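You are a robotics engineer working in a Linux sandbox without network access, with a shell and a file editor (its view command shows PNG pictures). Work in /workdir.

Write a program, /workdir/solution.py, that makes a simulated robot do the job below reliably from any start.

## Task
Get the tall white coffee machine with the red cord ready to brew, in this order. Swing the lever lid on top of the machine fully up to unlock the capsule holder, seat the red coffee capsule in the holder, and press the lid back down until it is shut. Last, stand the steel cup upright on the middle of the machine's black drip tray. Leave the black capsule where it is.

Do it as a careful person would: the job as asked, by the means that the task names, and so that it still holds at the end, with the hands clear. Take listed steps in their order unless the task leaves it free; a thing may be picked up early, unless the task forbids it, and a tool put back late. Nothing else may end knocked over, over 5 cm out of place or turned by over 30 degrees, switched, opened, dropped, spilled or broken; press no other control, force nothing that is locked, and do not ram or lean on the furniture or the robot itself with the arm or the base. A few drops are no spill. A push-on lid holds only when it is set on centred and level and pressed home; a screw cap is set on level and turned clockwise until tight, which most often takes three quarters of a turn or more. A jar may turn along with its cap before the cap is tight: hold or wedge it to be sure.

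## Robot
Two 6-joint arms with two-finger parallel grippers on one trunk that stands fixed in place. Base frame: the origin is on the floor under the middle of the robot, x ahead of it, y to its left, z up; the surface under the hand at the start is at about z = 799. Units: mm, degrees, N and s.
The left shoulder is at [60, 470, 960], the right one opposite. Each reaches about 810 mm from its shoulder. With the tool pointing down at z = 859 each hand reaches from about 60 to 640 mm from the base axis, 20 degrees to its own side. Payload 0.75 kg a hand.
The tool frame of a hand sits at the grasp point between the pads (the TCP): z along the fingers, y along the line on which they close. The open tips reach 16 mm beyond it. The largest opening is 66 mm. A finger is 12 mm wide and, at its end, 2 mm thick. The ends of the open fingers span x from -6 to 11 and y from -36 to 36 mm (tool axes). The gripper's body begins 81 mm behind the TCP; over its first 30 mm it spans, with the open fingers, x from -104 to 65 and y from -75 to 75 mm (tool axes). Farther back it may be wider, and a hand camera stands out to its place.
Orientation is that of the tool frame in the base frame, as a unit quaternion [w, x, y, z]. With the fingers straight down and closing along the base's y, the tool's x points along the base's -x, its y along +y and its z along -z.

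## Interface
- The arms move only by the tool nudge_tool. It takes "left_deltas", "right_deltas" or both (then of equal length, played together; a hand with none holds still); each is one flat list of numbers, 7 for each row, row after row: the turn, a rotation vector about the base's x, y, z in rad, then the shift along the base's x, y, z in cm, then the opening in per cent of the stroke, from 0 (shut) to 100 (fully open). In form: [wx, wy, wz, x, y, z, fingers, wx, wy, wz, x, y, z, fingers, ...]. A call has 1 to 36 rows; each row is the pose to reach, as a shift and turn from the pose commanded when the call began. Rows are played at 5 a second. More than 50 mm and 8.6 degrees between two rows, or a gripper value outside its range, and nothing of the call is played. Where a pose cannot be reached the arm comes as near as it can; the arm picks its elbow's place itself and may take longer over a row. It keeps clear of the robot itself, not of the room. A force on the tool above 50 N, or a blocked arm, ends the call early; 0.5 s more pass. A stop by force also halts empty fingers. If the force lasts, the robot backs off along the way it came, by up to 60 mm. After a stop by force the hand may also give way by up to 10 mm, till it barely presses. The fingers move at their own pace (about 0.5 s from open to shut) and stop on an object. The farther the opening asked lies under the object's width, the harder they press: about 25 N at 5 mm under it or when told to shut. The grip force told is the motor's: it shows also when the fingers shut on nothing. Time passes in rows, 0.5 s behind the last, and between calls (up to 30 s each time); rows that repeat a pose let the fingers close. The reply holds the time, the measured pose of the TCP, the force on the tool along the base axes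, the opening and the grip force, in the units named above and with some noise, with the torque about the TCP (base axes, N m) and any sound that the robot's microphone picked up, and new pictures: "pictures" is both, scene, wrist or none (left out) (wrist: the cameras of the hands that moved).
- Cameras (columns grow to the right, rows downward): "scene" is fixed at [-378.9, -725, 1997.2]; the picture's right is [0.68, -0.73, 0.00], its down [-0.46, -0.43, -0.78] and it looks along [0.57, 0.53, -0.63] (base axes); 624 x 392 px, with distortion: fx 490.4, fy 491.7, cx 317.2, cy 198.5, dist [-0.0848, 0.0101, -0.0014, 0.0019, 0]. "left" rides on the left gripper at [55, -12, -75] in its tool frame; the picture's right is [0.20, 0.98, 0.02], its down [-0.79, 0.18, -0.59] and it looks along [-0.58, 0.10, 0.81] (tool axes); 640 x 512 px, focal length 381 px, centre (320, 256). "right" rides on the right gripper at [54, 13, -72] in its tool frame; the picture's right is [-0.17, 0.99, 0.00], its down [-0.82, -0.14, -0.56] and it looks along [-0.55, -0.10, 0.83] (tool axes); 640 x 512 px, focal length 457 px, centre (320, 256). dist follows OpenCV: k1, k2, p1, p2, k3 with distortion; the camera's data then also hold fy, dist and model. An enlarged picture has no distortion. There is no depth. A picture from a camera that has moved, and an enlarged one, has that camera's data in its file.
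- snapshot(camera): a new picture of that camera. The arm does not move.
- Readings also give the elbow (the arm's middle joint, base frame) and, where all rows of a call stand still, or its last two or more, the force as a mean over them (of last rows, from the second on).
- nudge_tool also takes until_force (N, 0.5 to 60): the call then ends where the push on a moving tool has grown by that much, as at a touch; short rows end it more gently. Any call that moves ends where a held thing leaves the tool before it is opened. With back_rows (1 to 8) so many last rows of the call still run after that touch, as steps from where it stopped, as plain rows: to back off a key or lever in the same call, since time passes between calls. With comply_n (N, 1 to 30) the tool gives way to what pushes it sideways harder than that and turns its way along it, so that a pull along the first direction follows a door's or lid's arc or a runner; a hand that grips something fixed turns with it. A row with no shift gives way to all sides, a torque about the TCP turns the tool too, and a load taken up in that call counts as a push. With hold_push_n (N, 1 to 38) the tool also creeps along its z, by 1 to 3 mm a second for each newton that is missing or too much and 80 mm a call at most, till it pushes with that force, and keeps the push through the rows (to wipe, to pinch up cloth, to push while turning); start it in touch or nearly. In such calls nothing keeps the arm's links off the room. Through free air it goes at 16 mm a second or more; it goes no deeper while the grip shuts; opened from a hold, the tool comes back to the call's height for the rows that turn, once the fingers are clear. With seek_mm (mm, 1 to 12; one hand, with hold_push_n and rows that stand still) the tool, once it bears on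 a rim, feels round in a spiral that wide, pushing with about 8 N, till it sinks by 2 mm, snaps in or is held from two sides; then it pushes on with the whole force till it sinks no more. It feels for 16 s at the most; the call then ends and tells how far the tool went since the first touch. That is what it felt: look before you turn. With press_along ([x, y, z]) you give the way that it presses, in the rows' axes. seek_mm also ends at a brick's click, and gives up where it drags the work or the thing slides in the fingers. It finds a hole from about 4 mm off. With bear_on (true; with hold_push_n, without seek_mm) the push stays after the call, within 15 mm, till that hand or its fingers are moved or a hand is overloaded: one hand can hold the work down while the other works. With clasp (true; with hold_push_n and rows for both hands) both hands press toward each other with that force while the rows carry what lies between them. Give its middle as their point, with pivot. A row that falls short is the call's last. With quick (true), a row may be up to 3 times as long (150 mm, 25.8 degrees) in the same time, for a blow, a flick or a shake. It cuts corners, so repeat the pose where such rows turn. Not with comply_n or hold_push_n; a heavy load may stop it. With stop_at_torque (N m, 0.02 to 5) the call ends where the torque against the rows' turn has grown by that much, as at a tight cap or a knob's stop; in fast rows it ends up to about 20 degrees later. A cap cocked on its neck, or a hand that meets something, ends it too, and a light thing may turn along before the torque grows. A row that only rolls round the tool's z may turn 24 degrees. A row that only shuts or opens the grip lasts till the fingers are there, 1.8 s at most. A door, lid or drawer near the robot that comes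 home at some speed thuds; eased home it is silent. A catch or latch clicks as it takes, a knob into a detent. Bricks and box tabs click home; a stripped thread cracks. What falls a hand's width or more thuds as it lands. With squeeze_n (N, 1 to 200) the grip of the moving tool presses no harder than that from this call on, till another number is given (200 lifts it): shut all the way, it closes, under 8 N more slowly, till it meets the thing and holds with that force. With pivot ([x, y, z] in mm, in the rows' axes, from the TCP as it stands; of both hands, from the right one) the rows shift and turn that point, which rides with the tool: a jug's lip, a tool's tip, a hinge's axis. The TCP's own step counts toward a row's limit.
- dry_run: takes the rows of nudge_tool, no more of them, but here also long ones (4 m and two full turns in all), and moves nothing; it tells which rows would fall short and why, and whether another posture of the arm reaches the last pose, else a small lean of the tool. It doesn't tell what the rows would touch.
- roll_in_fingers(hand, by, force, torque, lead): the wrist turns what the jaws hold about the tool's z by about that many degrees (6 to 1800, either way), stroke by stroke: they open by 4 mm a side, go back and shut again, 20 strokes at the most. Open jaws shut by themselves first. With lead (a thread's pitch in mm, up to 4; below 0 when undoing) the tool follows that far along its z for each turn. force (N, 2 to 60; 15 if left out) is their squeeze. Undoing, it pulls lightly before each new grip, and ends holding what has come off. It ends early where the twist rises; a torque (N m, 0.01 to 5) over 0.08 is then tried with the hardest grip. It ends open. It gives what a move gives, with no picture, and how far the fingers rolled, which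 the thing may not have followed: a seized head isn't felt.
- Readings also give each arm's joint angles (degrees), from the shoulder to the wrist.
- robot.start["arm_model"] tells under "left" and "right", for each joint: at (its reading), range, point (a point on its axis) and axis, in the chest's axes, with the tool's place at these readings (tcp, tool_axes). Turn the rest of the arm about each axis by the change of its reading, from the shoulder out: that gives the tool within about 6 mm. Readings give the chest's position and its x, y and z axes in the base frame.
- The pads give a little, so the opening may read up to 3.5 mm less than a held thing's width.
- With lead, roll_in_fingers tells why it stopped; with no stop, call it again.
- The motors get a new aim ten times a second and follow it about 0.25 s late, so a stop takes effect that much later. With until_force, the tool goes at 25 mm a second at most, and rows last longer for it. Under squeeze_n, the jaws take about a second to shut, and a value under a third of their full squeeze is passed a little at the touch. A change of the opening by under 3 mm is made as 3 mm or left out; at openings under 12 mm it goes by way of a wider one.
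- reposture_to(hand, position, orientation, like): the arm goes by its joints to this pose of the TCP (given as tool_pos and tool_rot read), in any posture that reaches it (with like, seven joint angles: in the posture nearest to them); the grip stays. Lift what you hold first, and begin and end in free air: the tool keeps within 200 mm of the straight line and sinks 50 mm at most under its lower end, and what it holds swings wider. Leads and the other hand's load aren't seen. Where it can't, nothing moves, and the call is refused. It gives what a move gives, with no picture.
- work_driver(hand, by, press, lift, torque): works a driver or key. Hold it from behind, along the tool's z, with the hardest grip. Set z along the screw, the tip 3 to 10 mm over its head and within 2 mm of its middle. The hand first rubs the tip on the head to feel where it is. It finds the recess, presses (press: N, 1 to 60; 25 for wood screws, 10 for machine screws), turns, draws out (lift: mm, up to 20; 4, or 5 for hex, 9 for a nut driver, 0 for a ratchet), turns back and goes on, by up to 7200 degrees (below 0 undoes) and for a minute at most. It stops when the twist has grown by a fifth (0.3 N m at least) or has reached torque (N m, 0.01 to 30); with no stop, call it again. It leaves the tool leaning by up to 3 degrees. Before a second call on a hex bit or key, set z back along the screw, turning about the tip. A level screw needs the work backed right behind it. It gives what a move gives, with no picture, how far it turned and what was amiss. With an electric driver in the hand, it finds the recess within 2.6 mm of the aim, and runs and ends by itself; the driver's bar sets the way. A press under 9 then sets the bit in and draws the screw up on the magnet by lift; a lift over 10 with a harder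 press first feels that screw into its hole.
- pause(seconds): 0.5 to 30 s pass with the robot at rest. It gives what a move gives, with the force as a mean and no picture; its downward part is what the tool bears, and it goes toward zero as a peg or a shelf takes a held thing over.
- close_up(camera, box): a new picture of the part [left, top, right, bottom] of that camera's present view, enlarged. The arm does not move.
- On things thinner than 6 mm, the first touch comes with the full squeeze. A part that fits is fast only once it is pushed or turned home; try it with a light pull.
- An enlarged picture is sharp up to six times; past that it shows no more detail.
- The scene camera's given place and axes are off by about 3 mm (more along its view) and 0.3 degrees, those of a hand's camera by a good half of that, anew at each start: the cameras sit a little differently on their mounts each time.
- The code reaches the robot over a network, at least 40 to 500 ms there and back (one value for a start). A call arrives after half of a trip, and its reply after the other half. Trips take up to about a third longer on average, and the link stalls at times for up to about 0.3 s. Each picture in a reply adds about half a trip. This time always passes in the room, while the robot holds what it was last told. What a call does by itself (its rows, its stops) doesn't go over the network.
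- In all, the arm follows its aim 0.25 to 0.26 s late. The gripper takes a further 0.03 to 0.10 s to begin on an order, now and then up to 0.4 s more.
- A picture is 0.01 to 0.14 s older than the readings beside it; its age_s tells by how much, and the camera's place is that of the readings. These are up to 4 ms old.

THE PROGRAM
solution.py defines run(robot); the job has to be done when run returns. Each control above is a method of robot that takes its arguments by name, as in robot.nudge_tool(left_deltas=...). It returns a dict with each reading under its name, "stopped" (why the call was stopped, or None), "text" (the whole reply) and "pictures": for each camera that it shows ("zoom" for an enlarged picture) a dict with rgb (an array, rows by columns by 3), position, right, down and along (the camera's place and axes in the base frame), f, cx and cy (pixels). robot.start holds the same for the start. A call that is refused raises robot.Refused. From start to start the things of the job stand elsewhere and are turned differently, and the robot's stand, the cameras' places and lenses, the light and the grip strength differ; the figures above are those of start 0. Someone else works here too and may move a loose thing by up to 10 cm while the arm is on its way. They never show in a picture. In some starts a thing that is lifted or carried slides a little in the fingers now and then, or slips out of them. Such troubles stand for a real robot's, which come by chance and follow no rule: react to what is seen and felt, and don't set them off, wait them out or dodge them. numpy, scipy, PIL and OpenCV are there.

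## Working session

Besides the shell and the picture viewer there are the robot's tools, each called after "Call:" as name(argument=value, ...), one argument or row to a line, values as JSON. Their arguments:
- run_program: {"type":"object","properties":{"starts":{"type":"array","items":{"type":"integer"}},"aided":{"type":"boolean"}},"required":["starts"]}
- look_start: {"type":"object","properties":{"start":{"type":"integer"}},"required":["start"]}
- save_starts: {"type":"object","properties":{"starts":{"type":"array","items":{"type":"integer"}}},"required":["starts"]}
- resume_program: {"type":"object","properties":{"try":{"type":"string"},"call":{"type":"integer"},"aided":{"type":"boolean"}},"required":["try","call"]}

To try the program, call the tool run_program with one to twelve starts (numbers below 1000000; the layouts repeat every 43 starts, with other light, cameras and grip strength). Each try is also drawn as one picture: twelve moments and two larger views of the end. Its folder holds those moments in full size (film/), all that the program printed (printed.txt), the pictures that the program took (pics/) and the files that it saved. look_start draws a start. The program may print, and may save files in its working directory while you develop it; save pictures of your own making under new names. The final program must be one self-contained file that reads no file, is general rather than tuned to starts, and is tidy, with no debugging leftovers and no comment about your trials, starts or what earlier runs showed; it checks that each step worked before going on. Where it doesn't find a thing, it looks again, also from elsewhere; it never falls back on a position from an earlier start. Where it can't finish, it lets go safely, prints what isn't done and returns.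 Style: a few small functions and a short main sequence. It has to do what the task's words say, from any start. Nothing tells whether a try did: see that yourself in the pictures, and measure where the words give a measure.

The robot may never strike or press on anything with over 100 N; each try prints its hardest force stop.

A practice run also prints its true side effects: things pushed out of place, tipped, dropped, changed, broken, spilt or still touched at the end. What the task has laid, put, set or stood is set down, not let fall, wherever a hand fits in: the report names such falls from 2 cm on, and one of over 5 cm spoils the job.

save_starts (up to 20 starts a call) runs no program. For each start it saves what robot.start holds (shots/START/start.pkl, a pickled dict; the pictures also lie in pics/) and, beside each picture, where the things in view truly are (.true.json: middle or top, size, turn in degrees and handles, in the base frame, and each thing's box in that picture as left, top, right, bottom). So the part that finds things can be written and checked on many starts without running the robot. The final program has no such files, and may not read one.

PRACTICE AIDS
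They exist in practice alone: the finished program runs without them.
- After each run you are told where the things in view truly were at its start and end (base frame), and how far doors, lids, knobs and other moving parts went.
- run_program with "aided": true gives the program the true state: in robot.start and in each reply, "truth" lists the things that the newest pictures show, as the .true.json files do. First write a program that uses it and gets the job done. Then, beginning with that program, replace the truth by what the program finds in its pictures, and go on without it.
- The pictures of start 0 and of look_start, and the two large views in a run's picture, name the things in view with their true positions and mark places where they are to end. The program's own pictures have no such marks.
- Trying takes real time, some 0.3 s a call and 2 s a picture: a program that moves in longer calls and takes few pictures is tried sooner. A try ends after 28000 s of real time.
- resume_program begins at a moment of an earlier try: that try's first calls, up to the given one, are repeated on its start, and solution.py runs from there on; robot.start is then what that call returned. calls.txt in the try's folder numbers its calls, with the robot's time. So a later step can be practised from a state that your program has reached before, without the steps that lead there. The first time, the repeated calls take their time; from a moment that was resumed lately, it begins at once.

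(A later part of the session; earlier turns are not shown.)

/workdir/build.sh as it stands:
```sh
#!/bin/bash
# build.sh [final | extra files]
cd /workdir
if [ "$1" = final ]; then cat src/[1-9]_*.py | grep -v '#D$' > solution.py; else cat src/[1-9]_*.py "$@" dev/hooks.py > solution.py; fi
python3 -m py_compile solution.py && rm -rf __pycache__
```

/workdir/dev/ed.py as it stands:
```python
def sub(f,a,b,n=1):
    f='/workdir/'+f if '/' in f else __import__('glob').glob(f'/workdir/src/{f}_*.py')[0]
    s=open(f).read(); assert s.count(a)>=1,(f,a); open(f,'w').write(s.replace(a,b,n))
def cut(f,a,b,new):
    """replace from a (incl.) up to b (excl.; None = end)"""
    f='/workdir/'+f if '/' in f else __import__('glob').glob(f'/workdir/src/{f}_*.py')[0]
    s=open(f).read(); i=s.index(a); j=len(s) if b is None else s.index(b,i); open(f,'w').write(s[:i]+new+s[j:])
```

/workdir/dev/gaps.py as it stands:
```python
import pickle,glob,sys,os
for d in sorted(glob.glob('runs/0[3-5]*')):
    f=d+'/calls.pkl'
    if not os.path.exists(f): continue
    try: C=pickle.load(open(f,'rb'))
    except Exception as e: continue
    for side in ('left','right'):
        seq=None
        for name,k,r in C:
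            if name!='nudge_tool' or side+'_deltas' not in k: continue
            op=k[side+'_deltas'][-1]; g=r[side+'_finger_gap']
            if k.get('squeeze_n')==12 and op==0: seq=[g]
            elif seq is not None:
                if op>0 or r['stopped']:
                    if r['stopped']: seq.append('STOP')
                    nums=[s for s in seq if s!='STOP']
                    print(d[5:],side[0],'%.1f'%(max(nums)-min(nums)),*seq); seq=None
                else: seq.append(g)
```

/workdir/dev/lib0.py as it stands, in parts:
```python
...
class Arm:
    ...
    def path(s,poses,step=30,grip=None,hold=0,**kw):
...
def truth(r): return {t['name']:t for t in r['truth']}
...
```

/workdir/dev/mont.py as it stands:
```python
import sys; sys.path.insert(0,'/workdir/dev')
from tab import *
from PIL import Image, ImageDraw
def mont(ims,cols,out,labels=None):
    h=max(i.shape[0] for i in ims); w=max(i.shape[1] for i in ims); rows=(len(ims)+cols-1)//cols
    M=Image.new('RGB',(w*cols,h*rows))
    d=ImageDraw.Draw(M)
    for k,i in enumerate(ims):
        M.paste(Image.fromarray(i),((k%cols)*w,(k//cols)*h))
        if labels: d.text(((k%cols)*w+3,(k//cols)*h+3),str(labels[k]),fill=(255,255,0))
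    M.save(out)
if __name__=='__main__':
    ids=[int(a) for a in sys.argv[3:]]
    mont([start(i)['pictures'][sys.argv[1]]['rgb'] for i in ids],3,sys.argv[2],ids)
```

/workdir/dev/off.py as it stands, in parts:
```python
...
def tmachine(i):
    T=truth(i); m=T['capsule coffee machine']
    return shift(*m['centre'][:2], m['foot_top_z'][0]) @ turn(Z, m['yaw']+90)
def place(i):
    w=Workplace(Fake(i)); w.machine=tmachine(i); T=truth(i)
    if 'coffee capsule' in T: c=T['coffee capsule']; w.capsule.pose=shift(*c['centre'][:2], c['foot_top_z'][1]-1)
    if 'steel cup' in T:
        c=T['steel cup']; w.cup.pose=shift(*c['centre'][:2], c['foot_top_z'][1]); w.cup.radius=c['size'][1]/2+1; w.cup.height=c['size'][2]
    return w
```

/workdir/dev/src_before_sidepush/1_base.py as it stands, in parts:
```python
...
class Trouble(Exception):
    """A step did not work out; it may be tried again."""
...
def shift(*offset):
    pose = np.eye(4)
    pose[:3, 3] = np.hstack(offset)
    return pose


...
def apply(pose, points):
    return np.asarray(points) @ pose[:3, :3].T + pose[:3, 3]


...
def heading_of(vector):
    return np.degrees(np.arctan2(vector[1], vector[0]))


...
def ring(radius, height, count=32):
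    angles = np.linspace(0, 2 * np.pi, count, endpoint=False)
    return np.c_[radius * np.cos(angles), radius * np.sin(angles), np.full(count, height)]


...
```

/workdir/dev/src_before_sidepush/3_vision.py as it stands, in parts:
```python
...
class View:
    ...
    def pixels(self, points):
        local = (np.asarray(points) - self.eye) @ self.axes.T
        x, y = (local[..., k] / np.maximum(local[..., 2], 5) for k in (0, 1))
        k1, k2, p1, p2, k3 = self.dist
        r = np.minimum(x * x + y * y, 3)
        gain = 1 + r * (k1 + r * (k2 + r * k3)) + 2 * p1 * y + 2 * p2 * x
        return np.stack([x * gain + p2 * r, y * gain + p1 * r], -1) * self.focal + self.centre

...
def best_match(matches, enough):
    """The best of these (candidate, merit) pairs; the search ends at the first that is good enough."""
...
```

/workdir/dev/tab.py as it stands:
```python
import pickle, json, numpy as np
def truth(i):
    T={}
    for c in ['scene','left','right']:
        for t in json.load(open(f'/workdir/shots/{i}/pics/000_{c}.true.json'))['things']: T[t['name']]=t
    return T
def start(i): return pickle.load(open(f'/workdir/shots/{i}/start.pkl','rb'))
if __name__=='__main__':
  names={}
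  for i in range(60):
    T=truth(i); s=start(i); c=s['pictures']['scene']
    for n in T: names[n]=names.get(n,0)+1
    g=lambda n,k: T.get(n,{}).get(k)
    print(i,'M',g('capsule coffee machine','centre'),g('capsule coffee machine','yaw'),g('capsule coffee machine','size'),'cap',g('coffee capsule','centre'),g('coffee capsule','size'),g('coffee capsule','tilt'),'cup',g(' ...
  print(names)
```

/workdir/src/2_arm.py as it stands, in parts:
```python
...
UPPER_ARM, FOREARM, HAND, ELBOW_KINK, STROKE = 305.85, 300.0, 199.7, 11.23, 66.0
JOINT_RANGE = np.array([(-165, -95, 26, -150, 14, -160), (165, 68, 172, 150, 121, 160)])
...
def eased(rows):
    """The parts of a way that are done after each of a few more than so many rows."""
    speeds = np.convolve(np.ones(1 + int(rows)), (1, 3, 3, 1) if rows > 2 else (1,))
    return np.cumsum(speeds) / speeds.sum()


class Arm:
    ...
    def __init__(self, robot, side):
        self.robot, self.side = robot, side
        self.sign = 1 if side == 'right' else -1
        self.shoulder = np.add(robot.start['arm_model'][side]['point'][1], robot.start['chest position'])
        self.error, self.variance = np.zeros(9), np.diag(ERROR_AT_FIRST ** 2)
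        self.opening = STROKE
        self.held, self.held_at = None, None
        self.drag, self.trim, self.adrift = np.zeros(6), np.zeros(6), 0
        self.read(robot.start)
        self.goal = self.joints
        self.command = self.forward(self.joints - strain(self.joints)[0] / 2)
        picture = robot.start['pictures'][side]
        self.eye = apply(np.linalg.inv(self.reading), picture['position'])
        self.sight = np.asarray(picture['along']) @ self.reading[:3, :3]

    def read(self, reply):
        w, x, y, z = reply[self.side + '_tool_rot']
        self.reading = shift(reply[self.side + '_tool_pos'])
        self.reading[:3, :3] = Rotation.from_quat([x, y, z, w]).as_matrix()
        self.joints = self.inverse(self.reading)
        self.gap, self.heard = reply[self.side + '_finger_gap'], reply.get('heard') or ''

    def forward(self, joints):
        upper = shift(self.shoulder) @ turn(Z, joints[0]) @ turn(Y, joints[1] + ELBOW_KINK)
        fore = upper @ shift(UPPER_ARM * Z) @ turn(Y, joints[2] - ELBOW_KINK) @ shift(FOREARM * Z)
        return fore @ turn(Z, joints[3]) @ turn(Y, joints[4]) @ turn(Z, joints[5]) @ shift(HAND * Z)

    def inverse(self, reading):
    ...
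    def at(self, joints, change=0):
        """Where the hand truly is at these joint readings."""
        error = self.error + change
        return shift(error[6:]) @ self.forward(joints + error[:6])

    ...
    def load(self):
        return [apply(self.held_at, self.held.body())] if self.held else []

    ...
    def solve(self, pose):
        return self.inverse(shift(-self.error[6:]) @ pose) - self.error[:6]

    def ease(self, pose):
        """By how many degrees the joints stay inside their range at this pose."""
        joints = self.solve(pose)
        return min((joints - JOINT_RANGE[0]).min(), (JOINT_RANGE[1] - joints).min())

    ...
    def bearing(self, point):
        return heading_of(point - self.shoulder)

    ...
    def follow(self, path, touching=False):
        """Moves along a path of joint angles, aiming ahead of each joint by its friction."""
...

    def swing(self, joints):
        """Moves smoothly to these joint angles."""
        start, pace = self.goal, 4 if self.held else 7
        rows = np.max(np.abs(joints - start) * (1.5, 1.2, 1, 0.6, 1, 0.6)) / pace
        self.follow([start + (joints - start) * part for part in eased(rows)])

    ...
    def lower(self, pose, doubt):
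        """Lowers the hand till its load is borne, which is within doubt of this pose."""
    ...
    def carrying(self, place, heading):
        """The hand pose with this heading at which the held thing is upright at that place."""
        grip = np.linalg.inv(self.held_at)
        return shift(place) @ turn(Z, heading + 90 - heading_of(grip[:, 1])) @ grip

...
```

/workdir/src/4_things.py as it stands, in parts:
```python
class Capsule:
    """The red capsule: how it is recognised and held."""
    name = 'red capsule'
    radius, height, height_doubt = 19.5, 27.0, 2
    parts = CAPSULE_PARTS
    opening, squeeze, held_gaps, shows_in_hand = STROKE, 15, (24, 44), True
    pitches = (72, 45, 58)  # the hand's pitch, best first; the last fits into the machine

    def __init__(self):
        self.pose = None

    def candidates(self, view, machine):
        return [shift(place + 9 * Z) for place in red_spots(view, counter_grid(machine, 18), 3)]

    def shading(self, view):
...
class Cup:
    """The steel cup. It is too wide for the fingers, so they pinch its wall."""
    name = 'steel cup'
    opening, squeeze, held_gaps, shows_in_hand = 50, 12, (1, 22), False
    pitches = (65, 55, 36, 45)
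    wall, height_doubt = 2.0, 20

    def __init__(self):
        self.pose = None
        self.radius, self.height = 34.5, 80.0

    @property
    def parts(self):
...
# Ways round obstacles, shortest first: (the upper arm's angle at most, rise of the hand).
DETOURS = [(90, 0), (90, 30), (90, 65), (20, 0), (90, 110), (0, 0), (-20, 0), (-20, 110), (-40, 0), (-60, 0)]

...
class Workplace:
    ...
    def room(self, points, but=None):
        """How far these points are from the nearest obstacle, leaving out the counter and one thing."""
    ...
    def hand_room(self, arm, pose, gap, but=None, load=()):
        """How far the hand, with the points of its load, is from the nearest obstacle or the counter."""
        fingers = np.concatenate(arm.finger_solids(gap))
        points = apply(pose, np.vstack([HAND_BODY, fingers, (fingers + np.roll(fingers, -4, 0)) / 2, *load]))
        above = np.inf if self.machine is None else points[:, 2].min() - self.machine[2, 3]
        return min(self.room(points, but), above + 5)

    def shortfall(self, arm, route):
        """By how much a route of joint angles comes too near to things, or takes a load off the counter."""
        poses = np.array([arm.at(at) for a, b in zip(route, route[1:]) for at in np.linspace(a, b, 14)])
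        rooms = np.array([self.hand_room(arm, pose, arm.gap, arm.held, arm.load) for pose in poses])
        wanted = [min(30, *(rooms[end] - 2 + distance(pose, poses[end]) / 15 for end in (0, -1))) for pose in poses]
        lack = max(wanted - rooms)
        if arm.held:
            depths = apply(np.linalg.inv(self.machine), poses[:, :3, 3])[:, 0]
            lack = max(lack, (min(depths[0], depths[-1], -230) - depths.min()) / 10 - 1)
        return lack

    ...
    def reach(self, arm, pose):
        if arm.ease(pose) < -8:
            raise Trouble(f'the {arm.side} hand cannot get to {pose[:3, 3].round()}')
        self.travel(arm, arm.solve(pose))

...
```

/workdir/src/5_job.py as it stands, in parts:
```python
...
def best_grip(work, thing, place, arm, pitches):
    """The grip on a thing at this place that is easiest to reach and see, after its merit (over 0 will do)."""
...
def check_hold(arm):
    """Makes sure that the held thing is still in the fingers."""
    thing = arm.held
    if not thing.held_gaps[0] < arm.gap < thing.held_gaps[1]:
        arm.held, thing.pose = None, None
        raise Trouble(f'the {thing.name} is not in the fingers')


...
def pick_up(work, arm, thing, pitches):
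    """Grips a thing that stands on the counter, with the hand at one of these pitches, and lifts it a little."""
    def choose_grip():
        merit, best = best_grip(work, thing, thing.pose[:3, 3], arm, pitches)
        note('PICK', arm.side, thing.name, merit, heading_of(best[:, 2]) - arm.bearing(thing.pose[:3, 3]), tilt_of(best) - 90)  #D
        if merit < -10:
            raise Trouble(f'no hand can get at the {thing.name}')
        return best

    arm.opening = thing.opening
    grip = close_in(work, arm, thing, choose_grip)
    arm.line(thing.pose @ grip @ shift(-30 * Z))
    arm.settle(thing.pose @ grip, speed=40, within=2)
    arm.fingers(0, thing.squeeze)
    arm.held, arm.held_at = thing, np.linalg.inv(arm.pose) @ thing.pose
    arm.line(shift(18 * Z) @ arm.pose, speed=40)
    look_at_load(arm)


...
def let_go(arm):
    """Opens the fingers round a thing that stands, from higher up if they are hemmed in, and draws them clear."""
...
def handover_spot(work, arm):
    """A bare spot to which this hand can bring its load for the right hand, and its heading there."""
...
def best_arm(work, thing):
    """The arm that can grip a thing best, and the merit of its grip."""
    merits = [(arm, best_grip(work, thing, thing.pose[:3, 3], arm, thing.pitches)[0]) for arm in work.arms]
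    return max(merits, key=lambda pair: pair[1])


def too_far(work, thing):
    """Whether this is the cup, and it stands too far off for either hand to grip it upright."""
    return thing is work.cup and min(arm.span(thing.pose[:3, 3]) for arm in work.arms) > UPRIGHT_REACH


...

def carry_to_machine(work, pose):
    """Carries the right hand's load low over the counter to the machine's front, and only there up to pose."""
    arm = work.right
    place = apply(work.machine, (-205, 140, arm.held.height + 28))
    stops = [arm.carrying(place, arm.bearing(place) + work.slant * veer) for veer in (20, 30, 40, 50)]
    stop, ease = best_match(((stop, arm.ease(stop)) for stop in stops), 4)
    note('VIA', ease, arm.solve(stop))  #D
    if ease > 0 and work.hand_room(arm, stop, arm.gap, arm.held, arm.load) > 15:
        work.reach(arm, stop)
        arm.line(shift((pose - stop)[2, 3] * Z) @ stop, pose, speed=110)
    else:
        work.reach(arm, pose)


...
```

```bash
cd /workdir && for r in 056 057 058; do echo == $r; ls runs/${r}_start448 runs/${r}_start448/pics | tr '\n' ' '; echo; cat runs/${r}_start448/log.txt 2>/dev/null | cut -c1-200 | head -20; cat runs/${r}_start448/printed.txt | cut -c1-200 | head; done; ls runs/055_start448/pics | tr '\n' ' '; cat dev/mf.py
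```

```text
== 056
runs/056_start448: calls.txt film film.png pics printed.txt solution.py  runs/056_start448/pics: 228_right.json 228_right.png 229_right.json 229_right.png 231_right.json 231_right.png 232_right.json 232_right.png 233_right.json 233_right.png 234_right.json 234_right.png 235_right.json 235_right.png 236_right.json 236_right.png 
still 7.1 20.1 ([2.0, -27.0, -34.0], 855.0, 2) 
still 6.8 19.9 ([2.0, -27.0, -34.0], 855.0, 2) 
still 6.8 20.6 ([2.0, -27.0, -34.0], 855.0, 2) 
shake 6.8 19.7 ([3.0, -26.0, -35.0], 869.0, 3) 
shake 6.8 19.4 ([3.0, -27.0, -34.0], 870.0, 3) 
25N 6.5 29.5 ([4.0, -26.0, -34.0], 871.0, 4) 
25N 6.5 29.6 ([4.0, -26.0, -34.0], 871.0, 4) 
== 057
runs/057_start448: calls.txt film film.png pics printed.txt solution.py  runs/057_start448/pics: 231_scene.json 231_scene.png 
[419.0, -127.4, 894.9] None [([433.0, -151.0, 844.0], 4)]
== 058
runs/058_start448: calls.txt film film.png pics printed.txt solution.py  runs/058_start448/pics: 232_scene.json 232_scene.png 
[459.1, -255.4, 969.6] 1.9 None None [([470.0, -284.0, 918.0], 9)]
000_left.json 000_left.png 000_right.json 000_right.png 000_scene.json 000_scene.png 004_scene.json 004_scene.png 005_zoom.json 005_zoom.png 006_scene.json 006_scene.png 007_zoom.json 007_zoom.png 008_scene.json 008_scene.png 009_zoom.json 009_zoom.png 010_scene.json 010_scene.png 011_zoom.json 011_zoom.png 015_right.json 015_right.png 019_right.json 019_right.png 022_right.json 022_right.png 029_right.json 029_right.png 039_right.json 039_right.png 045_left.json 045_left.png 048_left.json 048_left.png 056_left.json 056_left.png 060_left.json 060_left.png 075_right.json 075_right.png 079_right.json 079_right.png 087_right.json 087_right.png 093_right.json 093_right.png 102_right.json 102_right.png 105_right.json 105_right.png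 110_right.json 110_right.png 121_right.json 121_right.png 134_right.json 134_right.png 138_left.json 138_left.png 142_left.json 142_left.png 147_right.json 147_right.png 148_scene.json 148_scene.png 149_zoom.json 149_zoom.png 150_zoom.json 150_zoom.png 151_zoom.json 151_zoom.png 152_zoom.json 152_zoom.png 153_zoom.json 153_zoom.png 154_zoom.json 154_zoom.png 155_zoom.json 155_zoom.png 157_scene.json 157_scene.png 158_zoom.json 158_zoom.png 161_left.json 161_left.png 164_left.json 164_left.png 171_left.json 171_left.png 176_left.json 176_left.png 189_right.json 189_right.png 193_right.json 193_right.png 199_right.json 199_right.png 206_right.json 206_right.png 207_scene.json 207_scene.png 208_zoom.json 208_zoom.png 212_right.json 212_right.png 217_right.json 217_right.png 226_right.json 226_right.png 233_right.json 233_right.png 234_scene.json 234_scene.png 235_zoom.json 235_zoom.png 236_zoom.json 236_zoom.png 237_zoom.json 237_zoom.png 238_zoom.json 238_zoom.png 239_zoom.json 239_zoom.png 240_zoom.json 240_zoom.png 241_zoom.json 241_zoom.png 243_scene.json 243_scene.png 244_zoom.json 244_zoom.png 245_zoom.json 245_zoom.png 246_zoom.json 246_zoom.png 247_zoom.json 247_zoom.png 248_zoom.json 248_zoom.png 249_zoom.json 249_zoom.png 250_zoom.json 250_zoom.png 252_scene.json 252_scene.png 253_zoom.json 253_zoom.png 254_zoom.json 254_zoom.png 255_zoom.json 255_zoom.png 256_zoom.json 256_zoom.png 257_zoom.json 257_zoom.png 258_zoom.json 258_zoom.png 259_zoom.json 259_zoom.png 261_scene.json 261_scene.png 262_zoom.json 262_zoom.png 263_zoom.json 263_zoom.png 264_zoom.json 264_zoom.png 265_zoom.json 265_zoom.png 266_zoom.json 266_zoom.png 267_zoom.json 267_zoom.png 268_zoom.json 268_zoom.png 270_scene.json 270_scene.png 271_zoom.json 271_zoom.png 272_zoom.json 272_zoom.png 273_zoom.json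 273_zoom.png 274_zoom.json 274_zoom.png 275_zoom.json 275_zoom.png 276_zoom.json 276_zoom.png 277_zoom.json 277_zoom.png 280_right.json 280_right.png 285_left.json 285_left.png 291_right.json 291_right.png 292_scene.json 292_scene.png 293_zoom.json 293_zoom.png 294_zoom.json 294_zoom.png 295_zoom.json 295_zoom.png 296_zoom.json 296_zoom.png 297_zoom.json 297_zoom.png 298_zoom.json 298_zoom.png 299_zoom.json 299_zoom.png 302_scene.json 302_scene.png 303_zoom.json 303_zoom.png 304_zoom.json 304_zoom.png 305_zoom.json 305_zoom.png 306_zoom.json 306_zoom.png 307_zoom.json 307_zoom.png 308_zoom.json 308_zoom.png 309_zoom.json 309_zoom.png 312_scene.json 312_scene.png 313_zoom.json 313_zoom.png 314_zoom.json 314_zoom.png 315_zoom.json 315_zoom.png 316_zoom.json 316_zoom.png 317_zoom.json 317_zoom.png 318_zoom.json 318_zoom.png 319_zoom.json 319_zoom.png 321_scene.json 321_scene.png 322_zoom.json 322_zoom.png 323_zoom.json 323_zoom.png 324_zoom.json 324_zoom.png 325_zoom.json 325_zoom.png 326_zoom.json 326_zoom.png 327_zoom.json 327_zoom.png 328_zoom.json 328_zoom.png 330_scene.json 330_scene.png 331_zoom.json 331_zoom.png 332_zoom.json 332_zoom.png 333_zoom.json 333_zoom.png 334_zoom.json 334_zoom.png 335_zoom.json 335_zoom.png 336_zoom.json 336_zoom.png 337_zoom.json 337_zoom.png 340_right.json 340_right.png 344_left.json 344_left.png 350_right.json 350_right.png 351_scene.json 351_scene.png 352_zoom.json 352_zoom.png 353_zoom.json 353_zoom.png 354_zoom.json 354_zoom.png 355_zoom.json 355_zoom.png 356_zoom.json 356_zoom.png 357_zoom.json 357_zoom.png 358_zoom.json 358_zoom.png 360_scene.json 360_scene.png 361_zoom.json 361_zoom.png 362_zoom.json 362_zoom.png 363_zoom.json 363_zoom.png 364_zoom.json 364_zoom.png 365_zoom.json 365_zoom.png 366_zoom.json 366_zoom.png 367_zoom.json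 367_zoom.png 369_scene.json 369_scene.png 370_zoom.json 370_zoom.png 371_zoom.json 371_zoom.png 372_zoom.json 372_zoom.png 373_zoom.json 373_zoom.png 374_zoom.json 374_zoom.png 375_zoom.json 375_zoom.png 376_zoom.json 376_zoom.png 378_scene.json 378_scene.png 379_zoom.json 379_zoom.png 380_zoom.json 380_zoom.png 381_zoom.json 381_zoom.png 382_zoom.json 382_zoom.png 383_zoom.json 383_zoom.png 384_zoom.json 384_zoom.png 385_zoom.json 385_zoom.png 387_scene.json 387_scene.png 388_zoom.json 388_zoom.png 389_zoom.json 389_zoom.png 390_zoom.json 390_zoom.png 391_zoom.json 391_zoom.png 392_zoom.json 392_zoom.png 393_zoom.json 393_zoom.png 394_zoom.json 394_zoom.png 397_right.json 397_right.png 401_right.json 401_right.png 406_right.json 406_right.png 410_left.json 410_left.png import sys; sys.path.insert(0,'/workdir/dev')
from mont import *
out=sys.argv[1]; cols=int(sys.argv[2]); fs=sys.argv[3:]
mont([np.array(Image.open(f).convert('RGB')) for f in fs],cols,out,[ '/'.join(f.split('/')[-3:]) for f in fs])
```

```bash
cd /workdir && cp solution.py dev/solution_keep.py && cat > solution.py <<'E'
import pickle
def run(robot):
    a = robot.pause(seconds=0.5)
    r = robot.snapshot(camera='right')
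    print(a['right_finger_gap'], a['right_tool_pos'], [(t['centre'], t.get('tilt')) for t in r['truth'] if t['name']=='steel cup'])
    pickle.dump((a, r), open('p.pkl','wb'))
E
cat dev/off.py; cat dev/mont.py
```

```text
"""offline environment: loads src as one namespace, fake robot from shots"""
import sys, glob; sys.path.insert(0,'/workdir/dev')
from tab import truth, start
import numpy as np
np.set_printoptions(suppress=True, linewidth=200, precision=1)
exec(''.join(open(f).read() for f in sorted(glob.glob('/workdir/src/[1-9]_*.py'))))
def note(*a): pass
class Fake:
    class Refused(Exception): pass
    def __init__(s,i): s.start=start(i)
def tmachine(i):
    T=truth(i); m=T['capsule coffee machine']
    return shift(*m['centre'][:2], m['foot_top_z'][0]) @ turn(Z, m['yaw']+90)
def place(i):
    w=Workplace(Fake(i)); w.machine=tmachine(i); T=truth(i)
    if 'coffee capsule' in T: c=T['coffee capsule']; w.capsule.pose=shift(*c['centre'][:2], c['foot_top_z'][1]-1)
    if 'steel cup' in T:
        c=T['steel cup']; w.cup.pose=shift(*c['centre'][:2], c['foot_top_z'][1]); w.cup.radius=c['size'][1]/2+1; w.cup.height=c['size'][2]
    return w
import sys; sys.path.insert(0,'/workdir/dev')
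from tab import *
from PIL import Image, ImageDraw
def mont(ims,cols,out,labels=None):
    h=max(i.shape[0] for i in ims); w=max(i.shape[1] for i in ims); rows=(len(ims)+cols-1)//cols
    M=Image.new('RGB',(w*cols,h*rows))
    d=ImageDraw.Draw(M)
    for k,i in enumerate(ims):
        M.paste(Image.fromarray(i),((k%cols)*w,(k//cols)*h))
        if labels: d.text(((k%cols)*w+3,(k//cols)*h+3),str(labels[k]),fill=(255,255,0))
    M.save(out)
if __name__=='__main__':
    ids=[int(a) for a in sys.argv[3:]]
    mont([start(i)['pictures'][sys.argv[1]]['rgb'] for i in ids],3,sys.argv[2],ids)
```

Call:
resume_program(
  try="055_start448",
  call=192,
  aided=true,
)

```text
start 448: the program ran to its end; ended at 350 s after 2 calls; force stops 0; side effects: steel cup is still touched; picture: runs/059_start448/film.png
truly, at the start (base frame, mm): capsule lid middle [594.0, -287.0, 1144.0], turned to -0.0 degrees (shut 0.0, open 100.0); coffee capsule middle [481.0, 186.0, 814.0], turned 175.0 degrees; steel cup middle [447.0, 300.0, 838.0], turned 25.0 degrees; coffee machine drip tray top [563.0, -290.0, 867.0], turned -85.0 degrees; long coffee key middle [524.0, -311.0, 1043.0], slid to -0.0 (shut 0.0, open 2.0); espresso key middle [521.0, -275.0, 1043.0], slid to -0.0 (shut 0.0, open 2.0); television power key middle [637.0, -681.0, 1065.0], slid to -0.0 (shut 0.0, open 2.0); capsule coffee machine middle [639.0, -283.0, 962.0], turned -85.0 degrees
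truly, at the end (base frame, mm): capsule lid middle [594.0, -286.0, 1144.0], turned to -0.0 degrees (shut 0.0, open 100.0); steel cup middle [433.0, -151.0, 844.0], turned 57.0 degrees; coffee machine drip tray top [563.0, -289.0, 867.0], turned -85.0 degrees; espresso key middle [521.0, -275.0, 1043.0], slid to -0.0 (shut 0.0, open 2.0); long coffee key middle [524.0, -311.0, 1043.0], slid to -0.0 (shut 0.0, open 2.0); capsule coffee machine middle [639.0, -283.0, 962.0], turned -85.0 degrees; coffee capsule middle [596.0, 141.0, 814.0], turned 177.0 degrees; coffee machine tank middle [739.0, -275.0, 940.0], turned -85.0 degrees; long spoon middle [388.0, 824.0, 802.0], turned 177.0 degrees; long counter far door middle [325.0, -121.0, 475.0], turned to 0.0 degrees (shut 0.0, open 100.0)
truly, parts that move: capsule lid turns from 0 (shut) to 100 (open) degrees: -0 at the start, -0 to -0 on the way, -0 at the end; long coffee key slides from 0 (shut) to 2 (open) mm: -0 at the start, -0 to -0 on the way, -0 at the end; espresso key slides from 0 (shut) to 2 (open) mm: -0 at the start, -0 to -0 on the way, -0 at the end; television power key slides from 0 (shut) to 2 (open) mm: -0 at the start, -0 to -0 on the way, -0 at the end; long counter far door turns from 0 (shut) to 100 (open) degrees: 0 at the start, 0 to 0 on the way, 0 at the end
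1.9 [419.3, -127.2, 895.8] [([433.0, -151.0, 844.0], 5)]
```

```bash
cd /workdir && ./build.sh final && cmp solution.py dev/final_055.py && echo restored; ls runs/059_start448 runs/059_start448/pics; python3 dev/mf.py dev/x.png 3 runs/055_start448/pics/206_right.png runs/055_start448/pics/226_right.png runs/059_start448/pics/*_right.png
```

```text
restored
runs/059_start448:
calls.txt
film
film.png
p.pkl
pics
printed.txt
solution.py

runs/059_start448/pics:
232_right.json
232_right.png
```

View /workdir/dev/x.png

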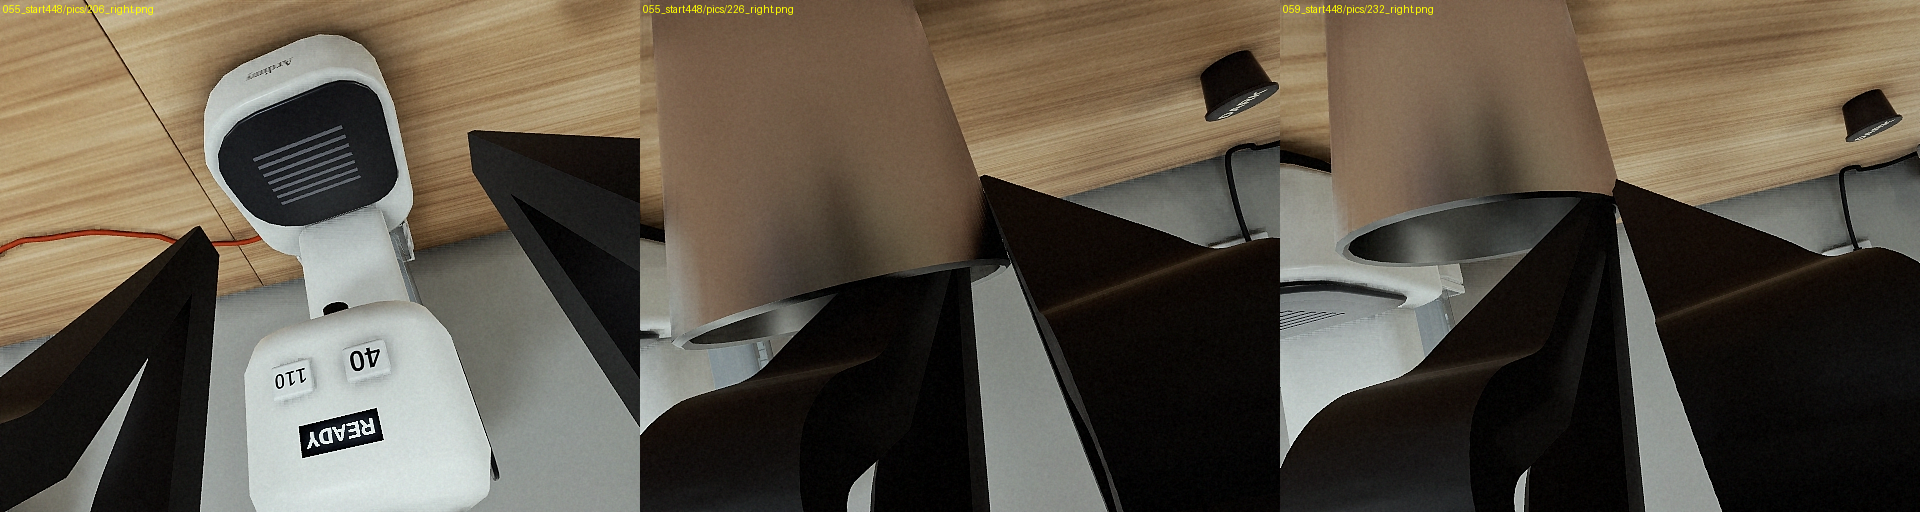

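```bash
cd /workdir && python3 - <<'E'
R=[];L=[]
for l in open('dev/gaps.txt'):
    w=l.split()
    if 'STOP' in w: continue
    g=[float(x) for x in w[3:]]
    (R if w[1]=='r' else L).append((min(g),w[0],len(g)))
print([ (a,b[:3]+b[9:],c) for a,b,c in sorted(R)[:14]], len(R)); print([a for a,_,_ in sorted(R)]); print([a for a,_,_ in sorted(L)])
E
sed -i 's/runs\/0\[3-5\]\*/runs\/0[12]*/' dev/gaps.py; python3 dev/gaps.py > dev/gaps_old.txt; awk '$2=="r"{m=99; for(i=4;i<=NF;i++) if($i!="STOP" && $i<m) m=$i; print m, $0}' dev/gaps_old.txt | sort -n | head -14 | cut -c1-150; wc -l dev/gaps_old.txt; sed -i 's/runs\/0\[12\]\*/runs\/0[3-9]*/' dev/gaps.py; grep -l "left the tool" runs/*/printed.txt | tr '\n' ' '
```

```text
[(0.0, '03141', 2), (0.0, '04439', 2), (0.0, '04439', 2), (0.0, '04439', 2), (4.2, '032310', 13), (4.2, '043379', 13), (4.4, '034364', 13), (4.4, '034365', 11), (4.5, '033310', 13), (4.5, '033314', 12), (4.5, '043391', 13), (4.6, '034362', 12), (4.8, '032306', 13), (4.8, '041373', 13)] 54
[0.0, 0.0, 0.0, 0.0, 4.2, 4.2, 4.4, 4.4, 4.5, 4.5, 4.5, 4.6, 4.8, 4.8, 4.8, 4.9, 4.9, 5.0, 5.0, 5.0, 5.0, 5.1, 5.2, 5.2, 5.2, 5.2, 5.2, 5.3, 5.3, 5.4, 5.5, 5.5, 5.5, 5.6, 5.7, 5.9, 6.0, 6.1, 6.1, 6.2, 6.2, 6.4, 6.5, 6.5, 6.7, 6.8, 6.8, 7.1, 7.2, 7.8, 7.8, 8.2, 8.5, 9.0]
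[2.5, 2.5, 2.5, 2.5, 2.6, 2.7, 2.8, 2.8, 2.8, 2.8, 2.9, 2.9, 3.1, 3.2, 3.2, 3.3, 3.3, 3.4, 3.4, 3.5, 3.6, 3.7, 3.8, 3.8, 4.0, 4.2, 4.2, 4.3, 4.5, 4.6, 4.7, 4.7, 4.8, 4.8, 4.8, 4.9, 5.2, 5.2]
0.0 023_start41 r 0.0 0.0 0.0 0.0
0.0 023_start41 r 0.0 0.0 0.0 0.0
1.9 024_start4 r 2.9 4.8 2.1 1.9 1.9 1.9 1.9 1.9 1.9 1.9
2.6 023_start19 r 3.2 5.8 4.5 3.2 2.6 2.6 2.6 2.6 2.6 2.6 2.6 2.6
3.4 021_start17 r 1.7 5.1 5.1 3.4 3.4 3.4 3.4 3.4 3.4 3.4 3.4 3.4 3.4 3.4 3.7 3.7
3.5 023_start2 r 2.5 6.0 5.0 4.8 4.8 3.6 3.6 3.6 3.6 3.6 3.6 3.5 3.5 3.6
3.5 026_start42 r 0.0 3.5 3.5 3.5 3.5 3.5 3.5 3.5 3.5 3.5 3.5 3.5 3.5
3.7 025_start4 r 0.5 4.2 4.2 3.8 3.7 3.7 3.7 3.7 3.7 3.7 3.7 3.7 3.7 3.7
4.3 027_start147 r 4.0 8.3 4.3 4.3 4.3 4.3 4.3 4.3 4.3 4.3 4.3 4.3
4.3 028_start36 r 3.1 7.4 4.7 4.7 4.3 4.3 4.3 4.3 4.3 4.3 4.3 4.3 4.3
4.4 026_start38 r 0.6 5.0 5.0 5.0 5.0 4.4 4.4 4.4 4.4 4.4 4.4 4.4 4.4 4.4
4.5 027_start151 r 0.9 5.4 5.4 5.4 4.8 4.5 4.5 4.5 4.5 4.5 4.5 4.5 4.5
4.6 023_start4 r 0.0 4.6 4.6 4.6 4.6 4.6 4.6 4.6 4.6 4.6 4.6 4.6 4.6 4.6 4.6
4.6 026_start38 r 0.2 4.6 4.8 STOP
86 dev/gaps_old.txt
runs/021_start1/printed.txt runs/023_start19/printed.txt runs/025_start20/printed.txt runs/026_start38/printed.txt runs/027_start153/printed.txt runs/033_start310/printed.txt runs/034_start358/printed.txt runs/044_start13/printed.txt runs/045_start41/printed.txt runs/046_start41/printed.txt runs/050_start39/printed.txt runs/055_start448/printed.txt runs/055_start451/printed.txt 
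```

```bash
cd /workdir && cp -r src dev/src_good3 && cat > dev/via.py <<'E'
import sys; sys.path.insert(0,'/workdir/dev')
from off import *
from multiprocessing import Pool
def one(i):
    w=place(i); cup=w.cup
    p=apply(w.machine,(-205,140,cup.height)); cup.pose=shift(p); w.capsule.pose=None
    return i, round(best_grip(w,cup,p,w.right,cup.pitches[-1:])[0]), round(best_arm(w,cup)[1])
if __name__=='__main__':
    print(Pool(4).map(one,range(43)))
E
time python3 dev/via.py; grep -h "VIA" runs/04[13]_*/log.txt | wc -l; python3 - <<'E'
import sys; sys.path.insert(0,'/workdir/dev')
from off import *
for i in range(43):
    T=truth(i); m=tmachine(i); via=apply(m,(-205,140,0))
    ds=[(k,t['centre'],t.get('yaw')) for k,t in T.items() if 'door' in k or 'drawer' in k]
    print(i,via[:2].round(),round(heading_of(m[:,0])),[(np.round(c[:2]).tolist()) for k,c,y in ds][:3])
E
```

```text
[(0, 11, 12), (1, 11, 12), (2, 11, 12), (3, 11, 12), (4, 11, 12), (5, 11, 12), (6, 11, 12), (7, 11, 12), (8, 11, 12), (9, 11, 12), (10, 11, 12), (11, 11, 12), (12, 11, 12), (13, 11, 12), (14, 11, 12), (15, 11, 12), (16, 11, 12), (17, 11, 12), (18, 11, 12), (19, 11, 12), (20, 11, 12), (21, 11, 12), (22, 11, 12), (23, 11, 12), (24, 11, 12), (25, 11, 12), (26, 11, 12), (27, 11, 12), (28, 11, 12), (29, 11, 12), (30, 11, 12), (31, 11, 12), (32, 11, 12), (33, 11, 12), (34, 11, 12), (35, 11, 12), (36, 11, 12), (37, 11, 12), (38, 11, 12), (39, 11, 12), (40, 11, 12), (41, 11, 12), (42, 11, 12)]
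48
0 [389. -82.] 2 []
1 [ 370. -216.] 6 []
2 [ 397. -208.] 3 []
3 [ 463. -250.] 2 []
4 [ 442. -247.] 4 []
5 [ 417. -186.] 8 []
6 [ 385. -175.] 7 []
7 [ 424. -238.] 3 []
8 [ 399. -188.] 8 []
9 [ 377. -154.] 9 []
10 [ 334. -637.] -36 []
11 [ 391. -203.] 4 []
12 [ 450. -232.] 6 []
13 [ 322. -638.] -30 []
14 [ 380. -186.] 11 []
15 [ 388. -190.] 3 []
16 [ 384. -191.] 4 []
17 [ 353. -232.] 1 []
18 [ 423. -161.] 5 []
19 [ 363. -204.] 5 []
20 [ 328. -645.] -37 []
21 [ 377. -561.] -31 []
22 [ 390. -605.] -31 []
23 [ 376. -176.] 9 []
24 [ 394. -148.] 11 []
25 [ 336. -645.] -30 []
26 [ 398. -187.] 13 []
27 [ 385. -147.] 11 []
28 [ 377. -119.] 8 []
29 [ 443. -246.] 3 []
30 [ 430. -195.] 7 []
31 [ 347. -619.] -35 []
32 [ 371. -134.] 5 []
33 [ 385. -100.] 6 []
34 [ 382. -161.] 11 []
35 [ 357. -149.] 3 []
36 [ 386. -196.] 4 []
37 [ 373. -594.] -34 []
38 [ 390. -193.] 5 []
39 [ 370. -567.] -30 []
40 [ 397. -208.] 5 []
41 [ 402. -581.] -30 []
42 [ 367. -583.] -33 []
real	0m10.963s
user	0m20.956s
sys	0m0.206s
```

```bash
cd /workdir && python3 - <<'E'
import sys; sys.path.insert(0,'/workdir/dev')
from off import *
from mont import mont
ims=[];ids=[10,13,20,25,31,17,35,14]
for i in ids:
    w=place(i); im=np.ascontiguousarray(np.array(start(i)['pictures']['scene']['rgb'],np.uint8))
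    c=apply(w.machine,(-205,140,0)); u=w.scene.pixels(c).astype(int)
    im=cv2.resize(im,None,fx=2,fy=2)
    for p in w.scene.pixels(c+ring(35,0)): cv2.circle(im,tuple(int(a) for a in (2*p+1)),1,(0,255,0),-1)
    im=np.pad(im,((200,200),(200,200),(0,0))); ims.append(im[2*u[1]+60:2*u[1]+340,2*u[0]+20:2*u[0]+380])
mont(ims,4,'dev/x.png',ids)
E
```

```text
(no output)
```

View /workdir/dev/x.png

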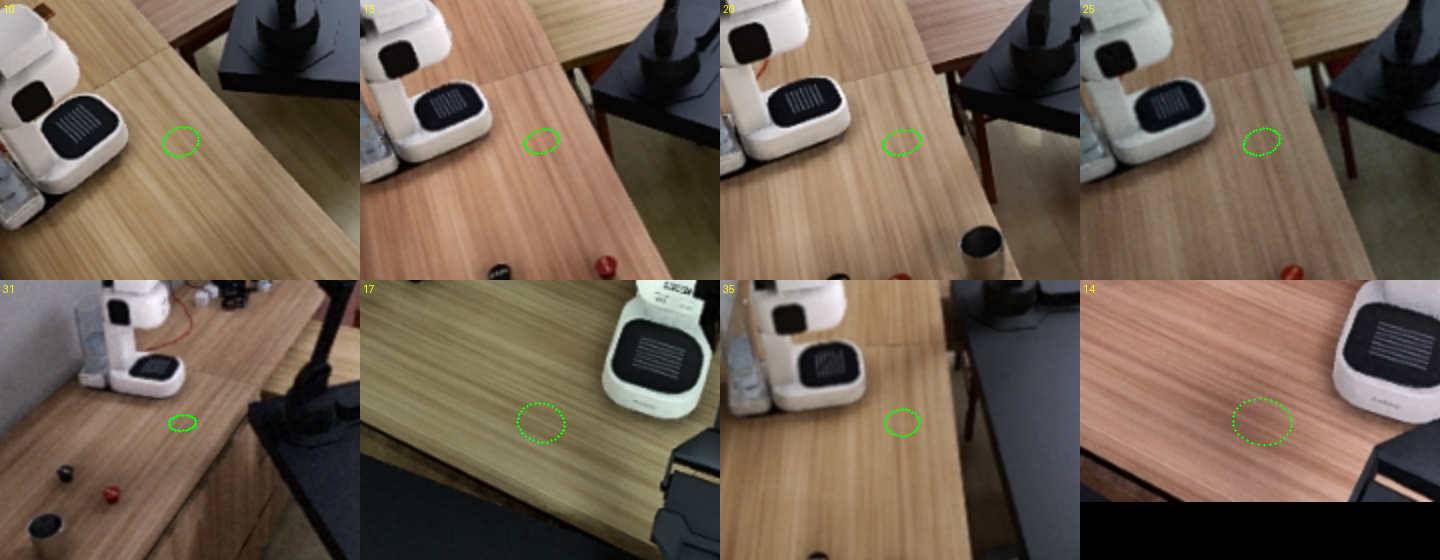

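```bash
cd /workdir && python3 - <<'E'
import sys; sys.path.insert(0,'dev')
from ed import *
sub('2',"        self.held, self.held_at = None, None\n        self.drag","        self.held, self.held_at, self.first_gap = None, None, 0\n        self.drag")
sub('4',"    opening, squeeze, held_gaps, shows_in_hand = STROKE, 15, (24, 44), True\n","    opening, squeeze, held_gaps, firm_gap, shows_in_hand = STROKE, 15, (24, 44), 24, True\n")
sub('4',"    opening, squeeze, held_gaps, shows_in_hand = 50, 12, (1, 22), False\n","    opening, squeeze, held_gaps, firm_gap, shows_in_hand = 50, 12, (1, 22), 3.6, False\n")
sub('5',"    arm.held, arm.held_at = thing, np.linalg.inv(arm.pose) @ thing.pose\n","    arm.held, arm.held_at, arm.first_gap = thing, np.linalg.inv(arm.pose) @ thing.pose, arm.gap\n")
sub('5','''def carry_to_machine(work, pose):''','''def check_slide(arm):
    """Stands a load that has slid out to the fingertips on the counter just below it, to be gripped anew."""
    thing = arm.held
    check_hold(arm)
    if arm.gap < min(thing.firm_gap, arm.first_gap - 1):
        arm.lower(shift(-17 * Z) @ arm.pose, 14)
        let_go(arm)
        raise Trouble(f'the {thing.name} slid in the fingers')


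def carry_to_machine(work, pose):''')
sub('5',"        work.reach(arm, stop)\n","        work.reach(arm, stop)\n        check_slide(arm)\n")
E
cat > dev/carry.py <<'E'
import sys; sys.path.insert(0,'/workdir/dev')
from off import *
from multiprocessing import Pool
def carry(w,arm,pitches,target):
    cup=w.cup; m,g=best_grip(w,cup,cup.pose[:3,3],arm,pitches)
    arm.held,arm.held_at,arm.gap=cup,np.linalg.inv(g),5
    arm.joints=arm.goal=arm.solve(shift(18*Z)@cup.pose@g)
    hs=[]
    def swing(j):
        for q in np.linspace(arm.joints,j,14): hs.append(apply(arm.at(q),arm.load[0])[:,2].min()-w.machine[2,3])
        arm.joints=j
    arm.swing=swing
    pose,place=target(); w.reach(arm,pose); arm.held=None; cup.pose=shift(place)
    return (round(min(hs)),round(max(hs))) if hs else (18,18)
def one(i):
    w=place(i); cup=w.cup; w.capsule.pose=None; out=[]
    if cup.pose is None or too_far(w,cup): return i,out
    direct,_=best_grip(w,cup,cup.pose[:3,3],w.right,cup.pitches[-1:]); arm,m=best_arm(w,cup)
    if direct<min(4,m-1):
        def t():
            p,h=handover_spot(w,arm); return arm.carrying(p+HOV*Z,h),p
        out.append(carry(w,arm,cup.pitches,t))
    arm=w.right
    def t():
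        p=apply(w.machine,(-205,140,cup.height+VIA))
        stops=[arm.carrying(p,arm.bearing(p)+w.slant*v) for v in (20,30,40,50)]
        return best_match(((s,arm.ease(s)) for s in stops),4)[0],p
    out.append(carry(w,arm,cup.pitches[-1:],t))
    return i,out
HOV,VIA=30,28
if __name__=='__main__':
    R=Pool(4).map(one,range(43)); print(*[f'{i}:'+'/'.join(f'{a}-{b}' for a,b in o) for i,o in R])
    H=np.array([x for i,o in R for x in o]); print(len(H),'min',H[:,0].min(),'max>45',(H[:,1]>45).sum(),'mean max',H[:,1].mean())
E
time python3 dev/carry.py
```

```text
0:18-36/18-28 1:17-29/17-33 2:18-30/18-32 3:18-60/18-30 4:18-30/18-29 5:17-59/17-30 6:18-30/18-30 7:18-34/18-32 8:19-31/19-31 9:18-43/18-29 10:17-48 11:18-30/18-32 12:19-61/19-32 13:18-59 14:19-58/19-31 15:17-59/17-32 16:18-42/18-32 17:17-29/17-34 18:18-31/18-30 19:17-37/17-32 20:18-35 21:18-54 22:18-42 23:18-31/18-30 24:18-52/18-29 25:18-41 26:18-58/18-30 27:18-38/18-29 28:18-60/18-28 29:18-30/18-30 30:18-38/18-31 31:17-51 32:18-60/18-29 33:18-60/18-28 34:18-35/18-30 35:18-30/18-29 36:18-37/18-32 37:19-39 38:18-60/18-32 39:17-57 40:18-33/18-31 41: 42:18-36
74 min 17 max>45 16 mean max 37.7027027027027
real	0m29.264s
user	0m57.496s
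sys	0m0.167s
```

```bash
cd /workdir && python3 - <<'E'
import sys; sys.path.insert(0,'dev')
from ed import *
sub('4',"        return min(self.room(points, but), above + 5)","        return min(self.room(points, but), above + (14 if load else 5))")
E
time python3 dev/carry.py; python3 - <<'E'
import sys; sys.path.insert(0,'dev')
from ed import *
sub('4',"DETOURS = [(90, 0), (90, 30), (90, 65),","DETOURS = [(90, 0), (90, 20), (90, 60),")
E
time python3 dev/carry.py
```

```text
0:18-36/18-28 1:17-29/17-33 2:18-30/18-32 3:18-30/18-30 4:18-30/18-29 5:17-29/17-30 6:18-30/18-30 7:18-34/18-32 8:19-31/19-31 9:18-43/18-29 10:17-48 11:18-30/18-32 12:19-31/19-32 13:18-59 14:19-58/19-31 15:17-29/17-32 16:18-42/18-32 17:17-29/17-34 18:18-31/18-30 19:17-37/17-32 20:18-35 21:18-54 22:18-42 23:18-31/18-30 24:18-52/18-29 25:18-41 26:18-58/18-30 27:18-38/18-29 28:18-30/18-28 29:18-30/18-30 30:18-38/18-31 31:17-51 32:18-30/18-29 33:18-30/18-28 34:18-35/18-30 35:18-30/18-29 36:18-37/18-32 37:19-39 38:18-30/18-32 39:17-57 40:18-33/18-31 41: 42:18-36
74 min 17 max>45 8 mean max 34.45945945945946
0:18-36/18-28 1:17-29/17-33 2:18-30/18-32 3:18-30/18-30 4:18-30/18-29 5:17-29/17-30 6:18-30/18-30 7:18-34/18-32 8:19-31/19-31 9:18-43/18-29 10:17-48 11:18-30/18-32 12:19-31/19-32 13:18-59 14:19-58/19-31 15:17-29/17-32 16:18-42/18-32 17:17-29/17-34 18:18-31/18-30 19:17-37/17-32 20:18-35 21:18-54 22:18-42 23:18-31/18-30 24:18-52/18-29 25:18-41 26:18-58/18-30 27:18-38/18-29 28:18-30/18-28 29:18-30/18-30 30:18-38/18-31 31:17-51 32:18-30/18-29 33:18-30/18-28 34:18-35/18-30 35:18-30/18-29 36:18-37/18-32 37:19-39 38:18-30/18-32 39:17-57 40:18-33/18-31 41: 42:18-36
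74 min 17 max>45 8 mean max 34.45945945945946
real	0m30.134s
user	0m58.868s
sys	0m0.195s

real	0m29.621s
user	0m57.731s
sys	0m0.156s
```

```bash
cd /workdir && python3 - <<'E'
import sys; sys.path.insert(0,'dev')
from ed import *
sub('4',"DETOURS = [(90, 0), (90, 20), (90, 60),","DETOURS = [(90, 0), (90, 30), (90, 65),")
sub('2','''    def swing(self, joints):''','''    def between(self, start, end, part):
        """The joint angles this part of the way from start to end. A load is kept from arching up on the way."""
        joints = start + (end - start) * part
        if not self.held:
            return joints
        pose = self.forward(joints)
        arch = pose[2, 3] - np.interp(part, (0, 1), (self.forward(start)[2, 3], self.forward(end)[2, 3]))
        return self.inverse(shift(-np.clip(arch, 0, 40) * Z) @ pose)

    def swing(self, joints):''')
sub('2',"        self.follow([start + (joints - start) * part for part in eased(rows)])","        self.follow([self.between(start, joints, part) for part in eased(rows)])")
sub('4',"        poses = np.array([arm.at(at) for a, b in zip(route, route[1:]) for at in np.linspace(a, b, 14)])\n","        poses = np.array([arm.at(arm.between(*leg, part))\n                          for leg, part in product(zip(route, route[1:]), np.linspace(0, 1, 14))])\n")
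E
python3 - <<'E'
s=open('/workdir/dev/carry.py').read()
s=s.replace("for q in np.linspace(arm.joints,j,14): hs.append(apply(arm.at(q),arm.load[0])[:,2].min()-w.machine[2,3])",
"""Q=np.array([arm.between(arm.joints,j,p) for p in np.linspace(0,1,14)])
        for q in Q: hs.append(apply(arm.at(q),arm.load[0])[:,2].min()-w.machine[2,3])
        e=np.minimum(Q-JOINT_RANGE[0],JOINT_RANGE[1]-Q).min(1); dev=np.abs(Q-np.linspace(arm.joints,j,14)).max()
        if e.min()<min(e[0],e[-1],0)-.3 or dev>12: print('limit',e[0].round(),e.min().round(),e[-1].round(),dev.round())""")
open('/workdir/dev/carry.py','w').write(s)
E
time python3 dev/carry.py
```

```text
0:18-30/18-28 1:17-29/17-28 2:18-30/18-28 3:18-30/18-28 4:18-30/18-28 5:17-29/17-28 6:18-30/18-28 7:18-30/18-28 8:19-31/19-28 9:18-30/18-28 10:17-28 11:18-30/18-28 12:19-31/19-28 13:18-28 14:19-31/19-28 15:17-29/17-28 16:18-30/18-28 17:17-29/17-28 18:18-30/18-28 19:17-29/17-28 20:18-28 21:18-28 22:18-28 23:18-30/18-28 24:18-30/18-28 25:18-28 26:18-30/18-28 27:18-30/18-28 28:18-30/18-28 29:18-30/18-28 30:18-30/18-28 31:17-28 32:18-30/18-28 33:18-30/18-28 34:18-30/18-28 35:18-30/18-28 36:18-30/18-28 37:19-28 38:18-30/18-28 39:17-28 40:18-30/18-28 41: 42:18-28
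74 min 17 max>45 0 mean max 28.83783783783784
real	0m29.187s
user	0m57.168s
sys	0m0.212s
```

```bash
cd /workdir && ./build.sh
```

```text
(no output)
```

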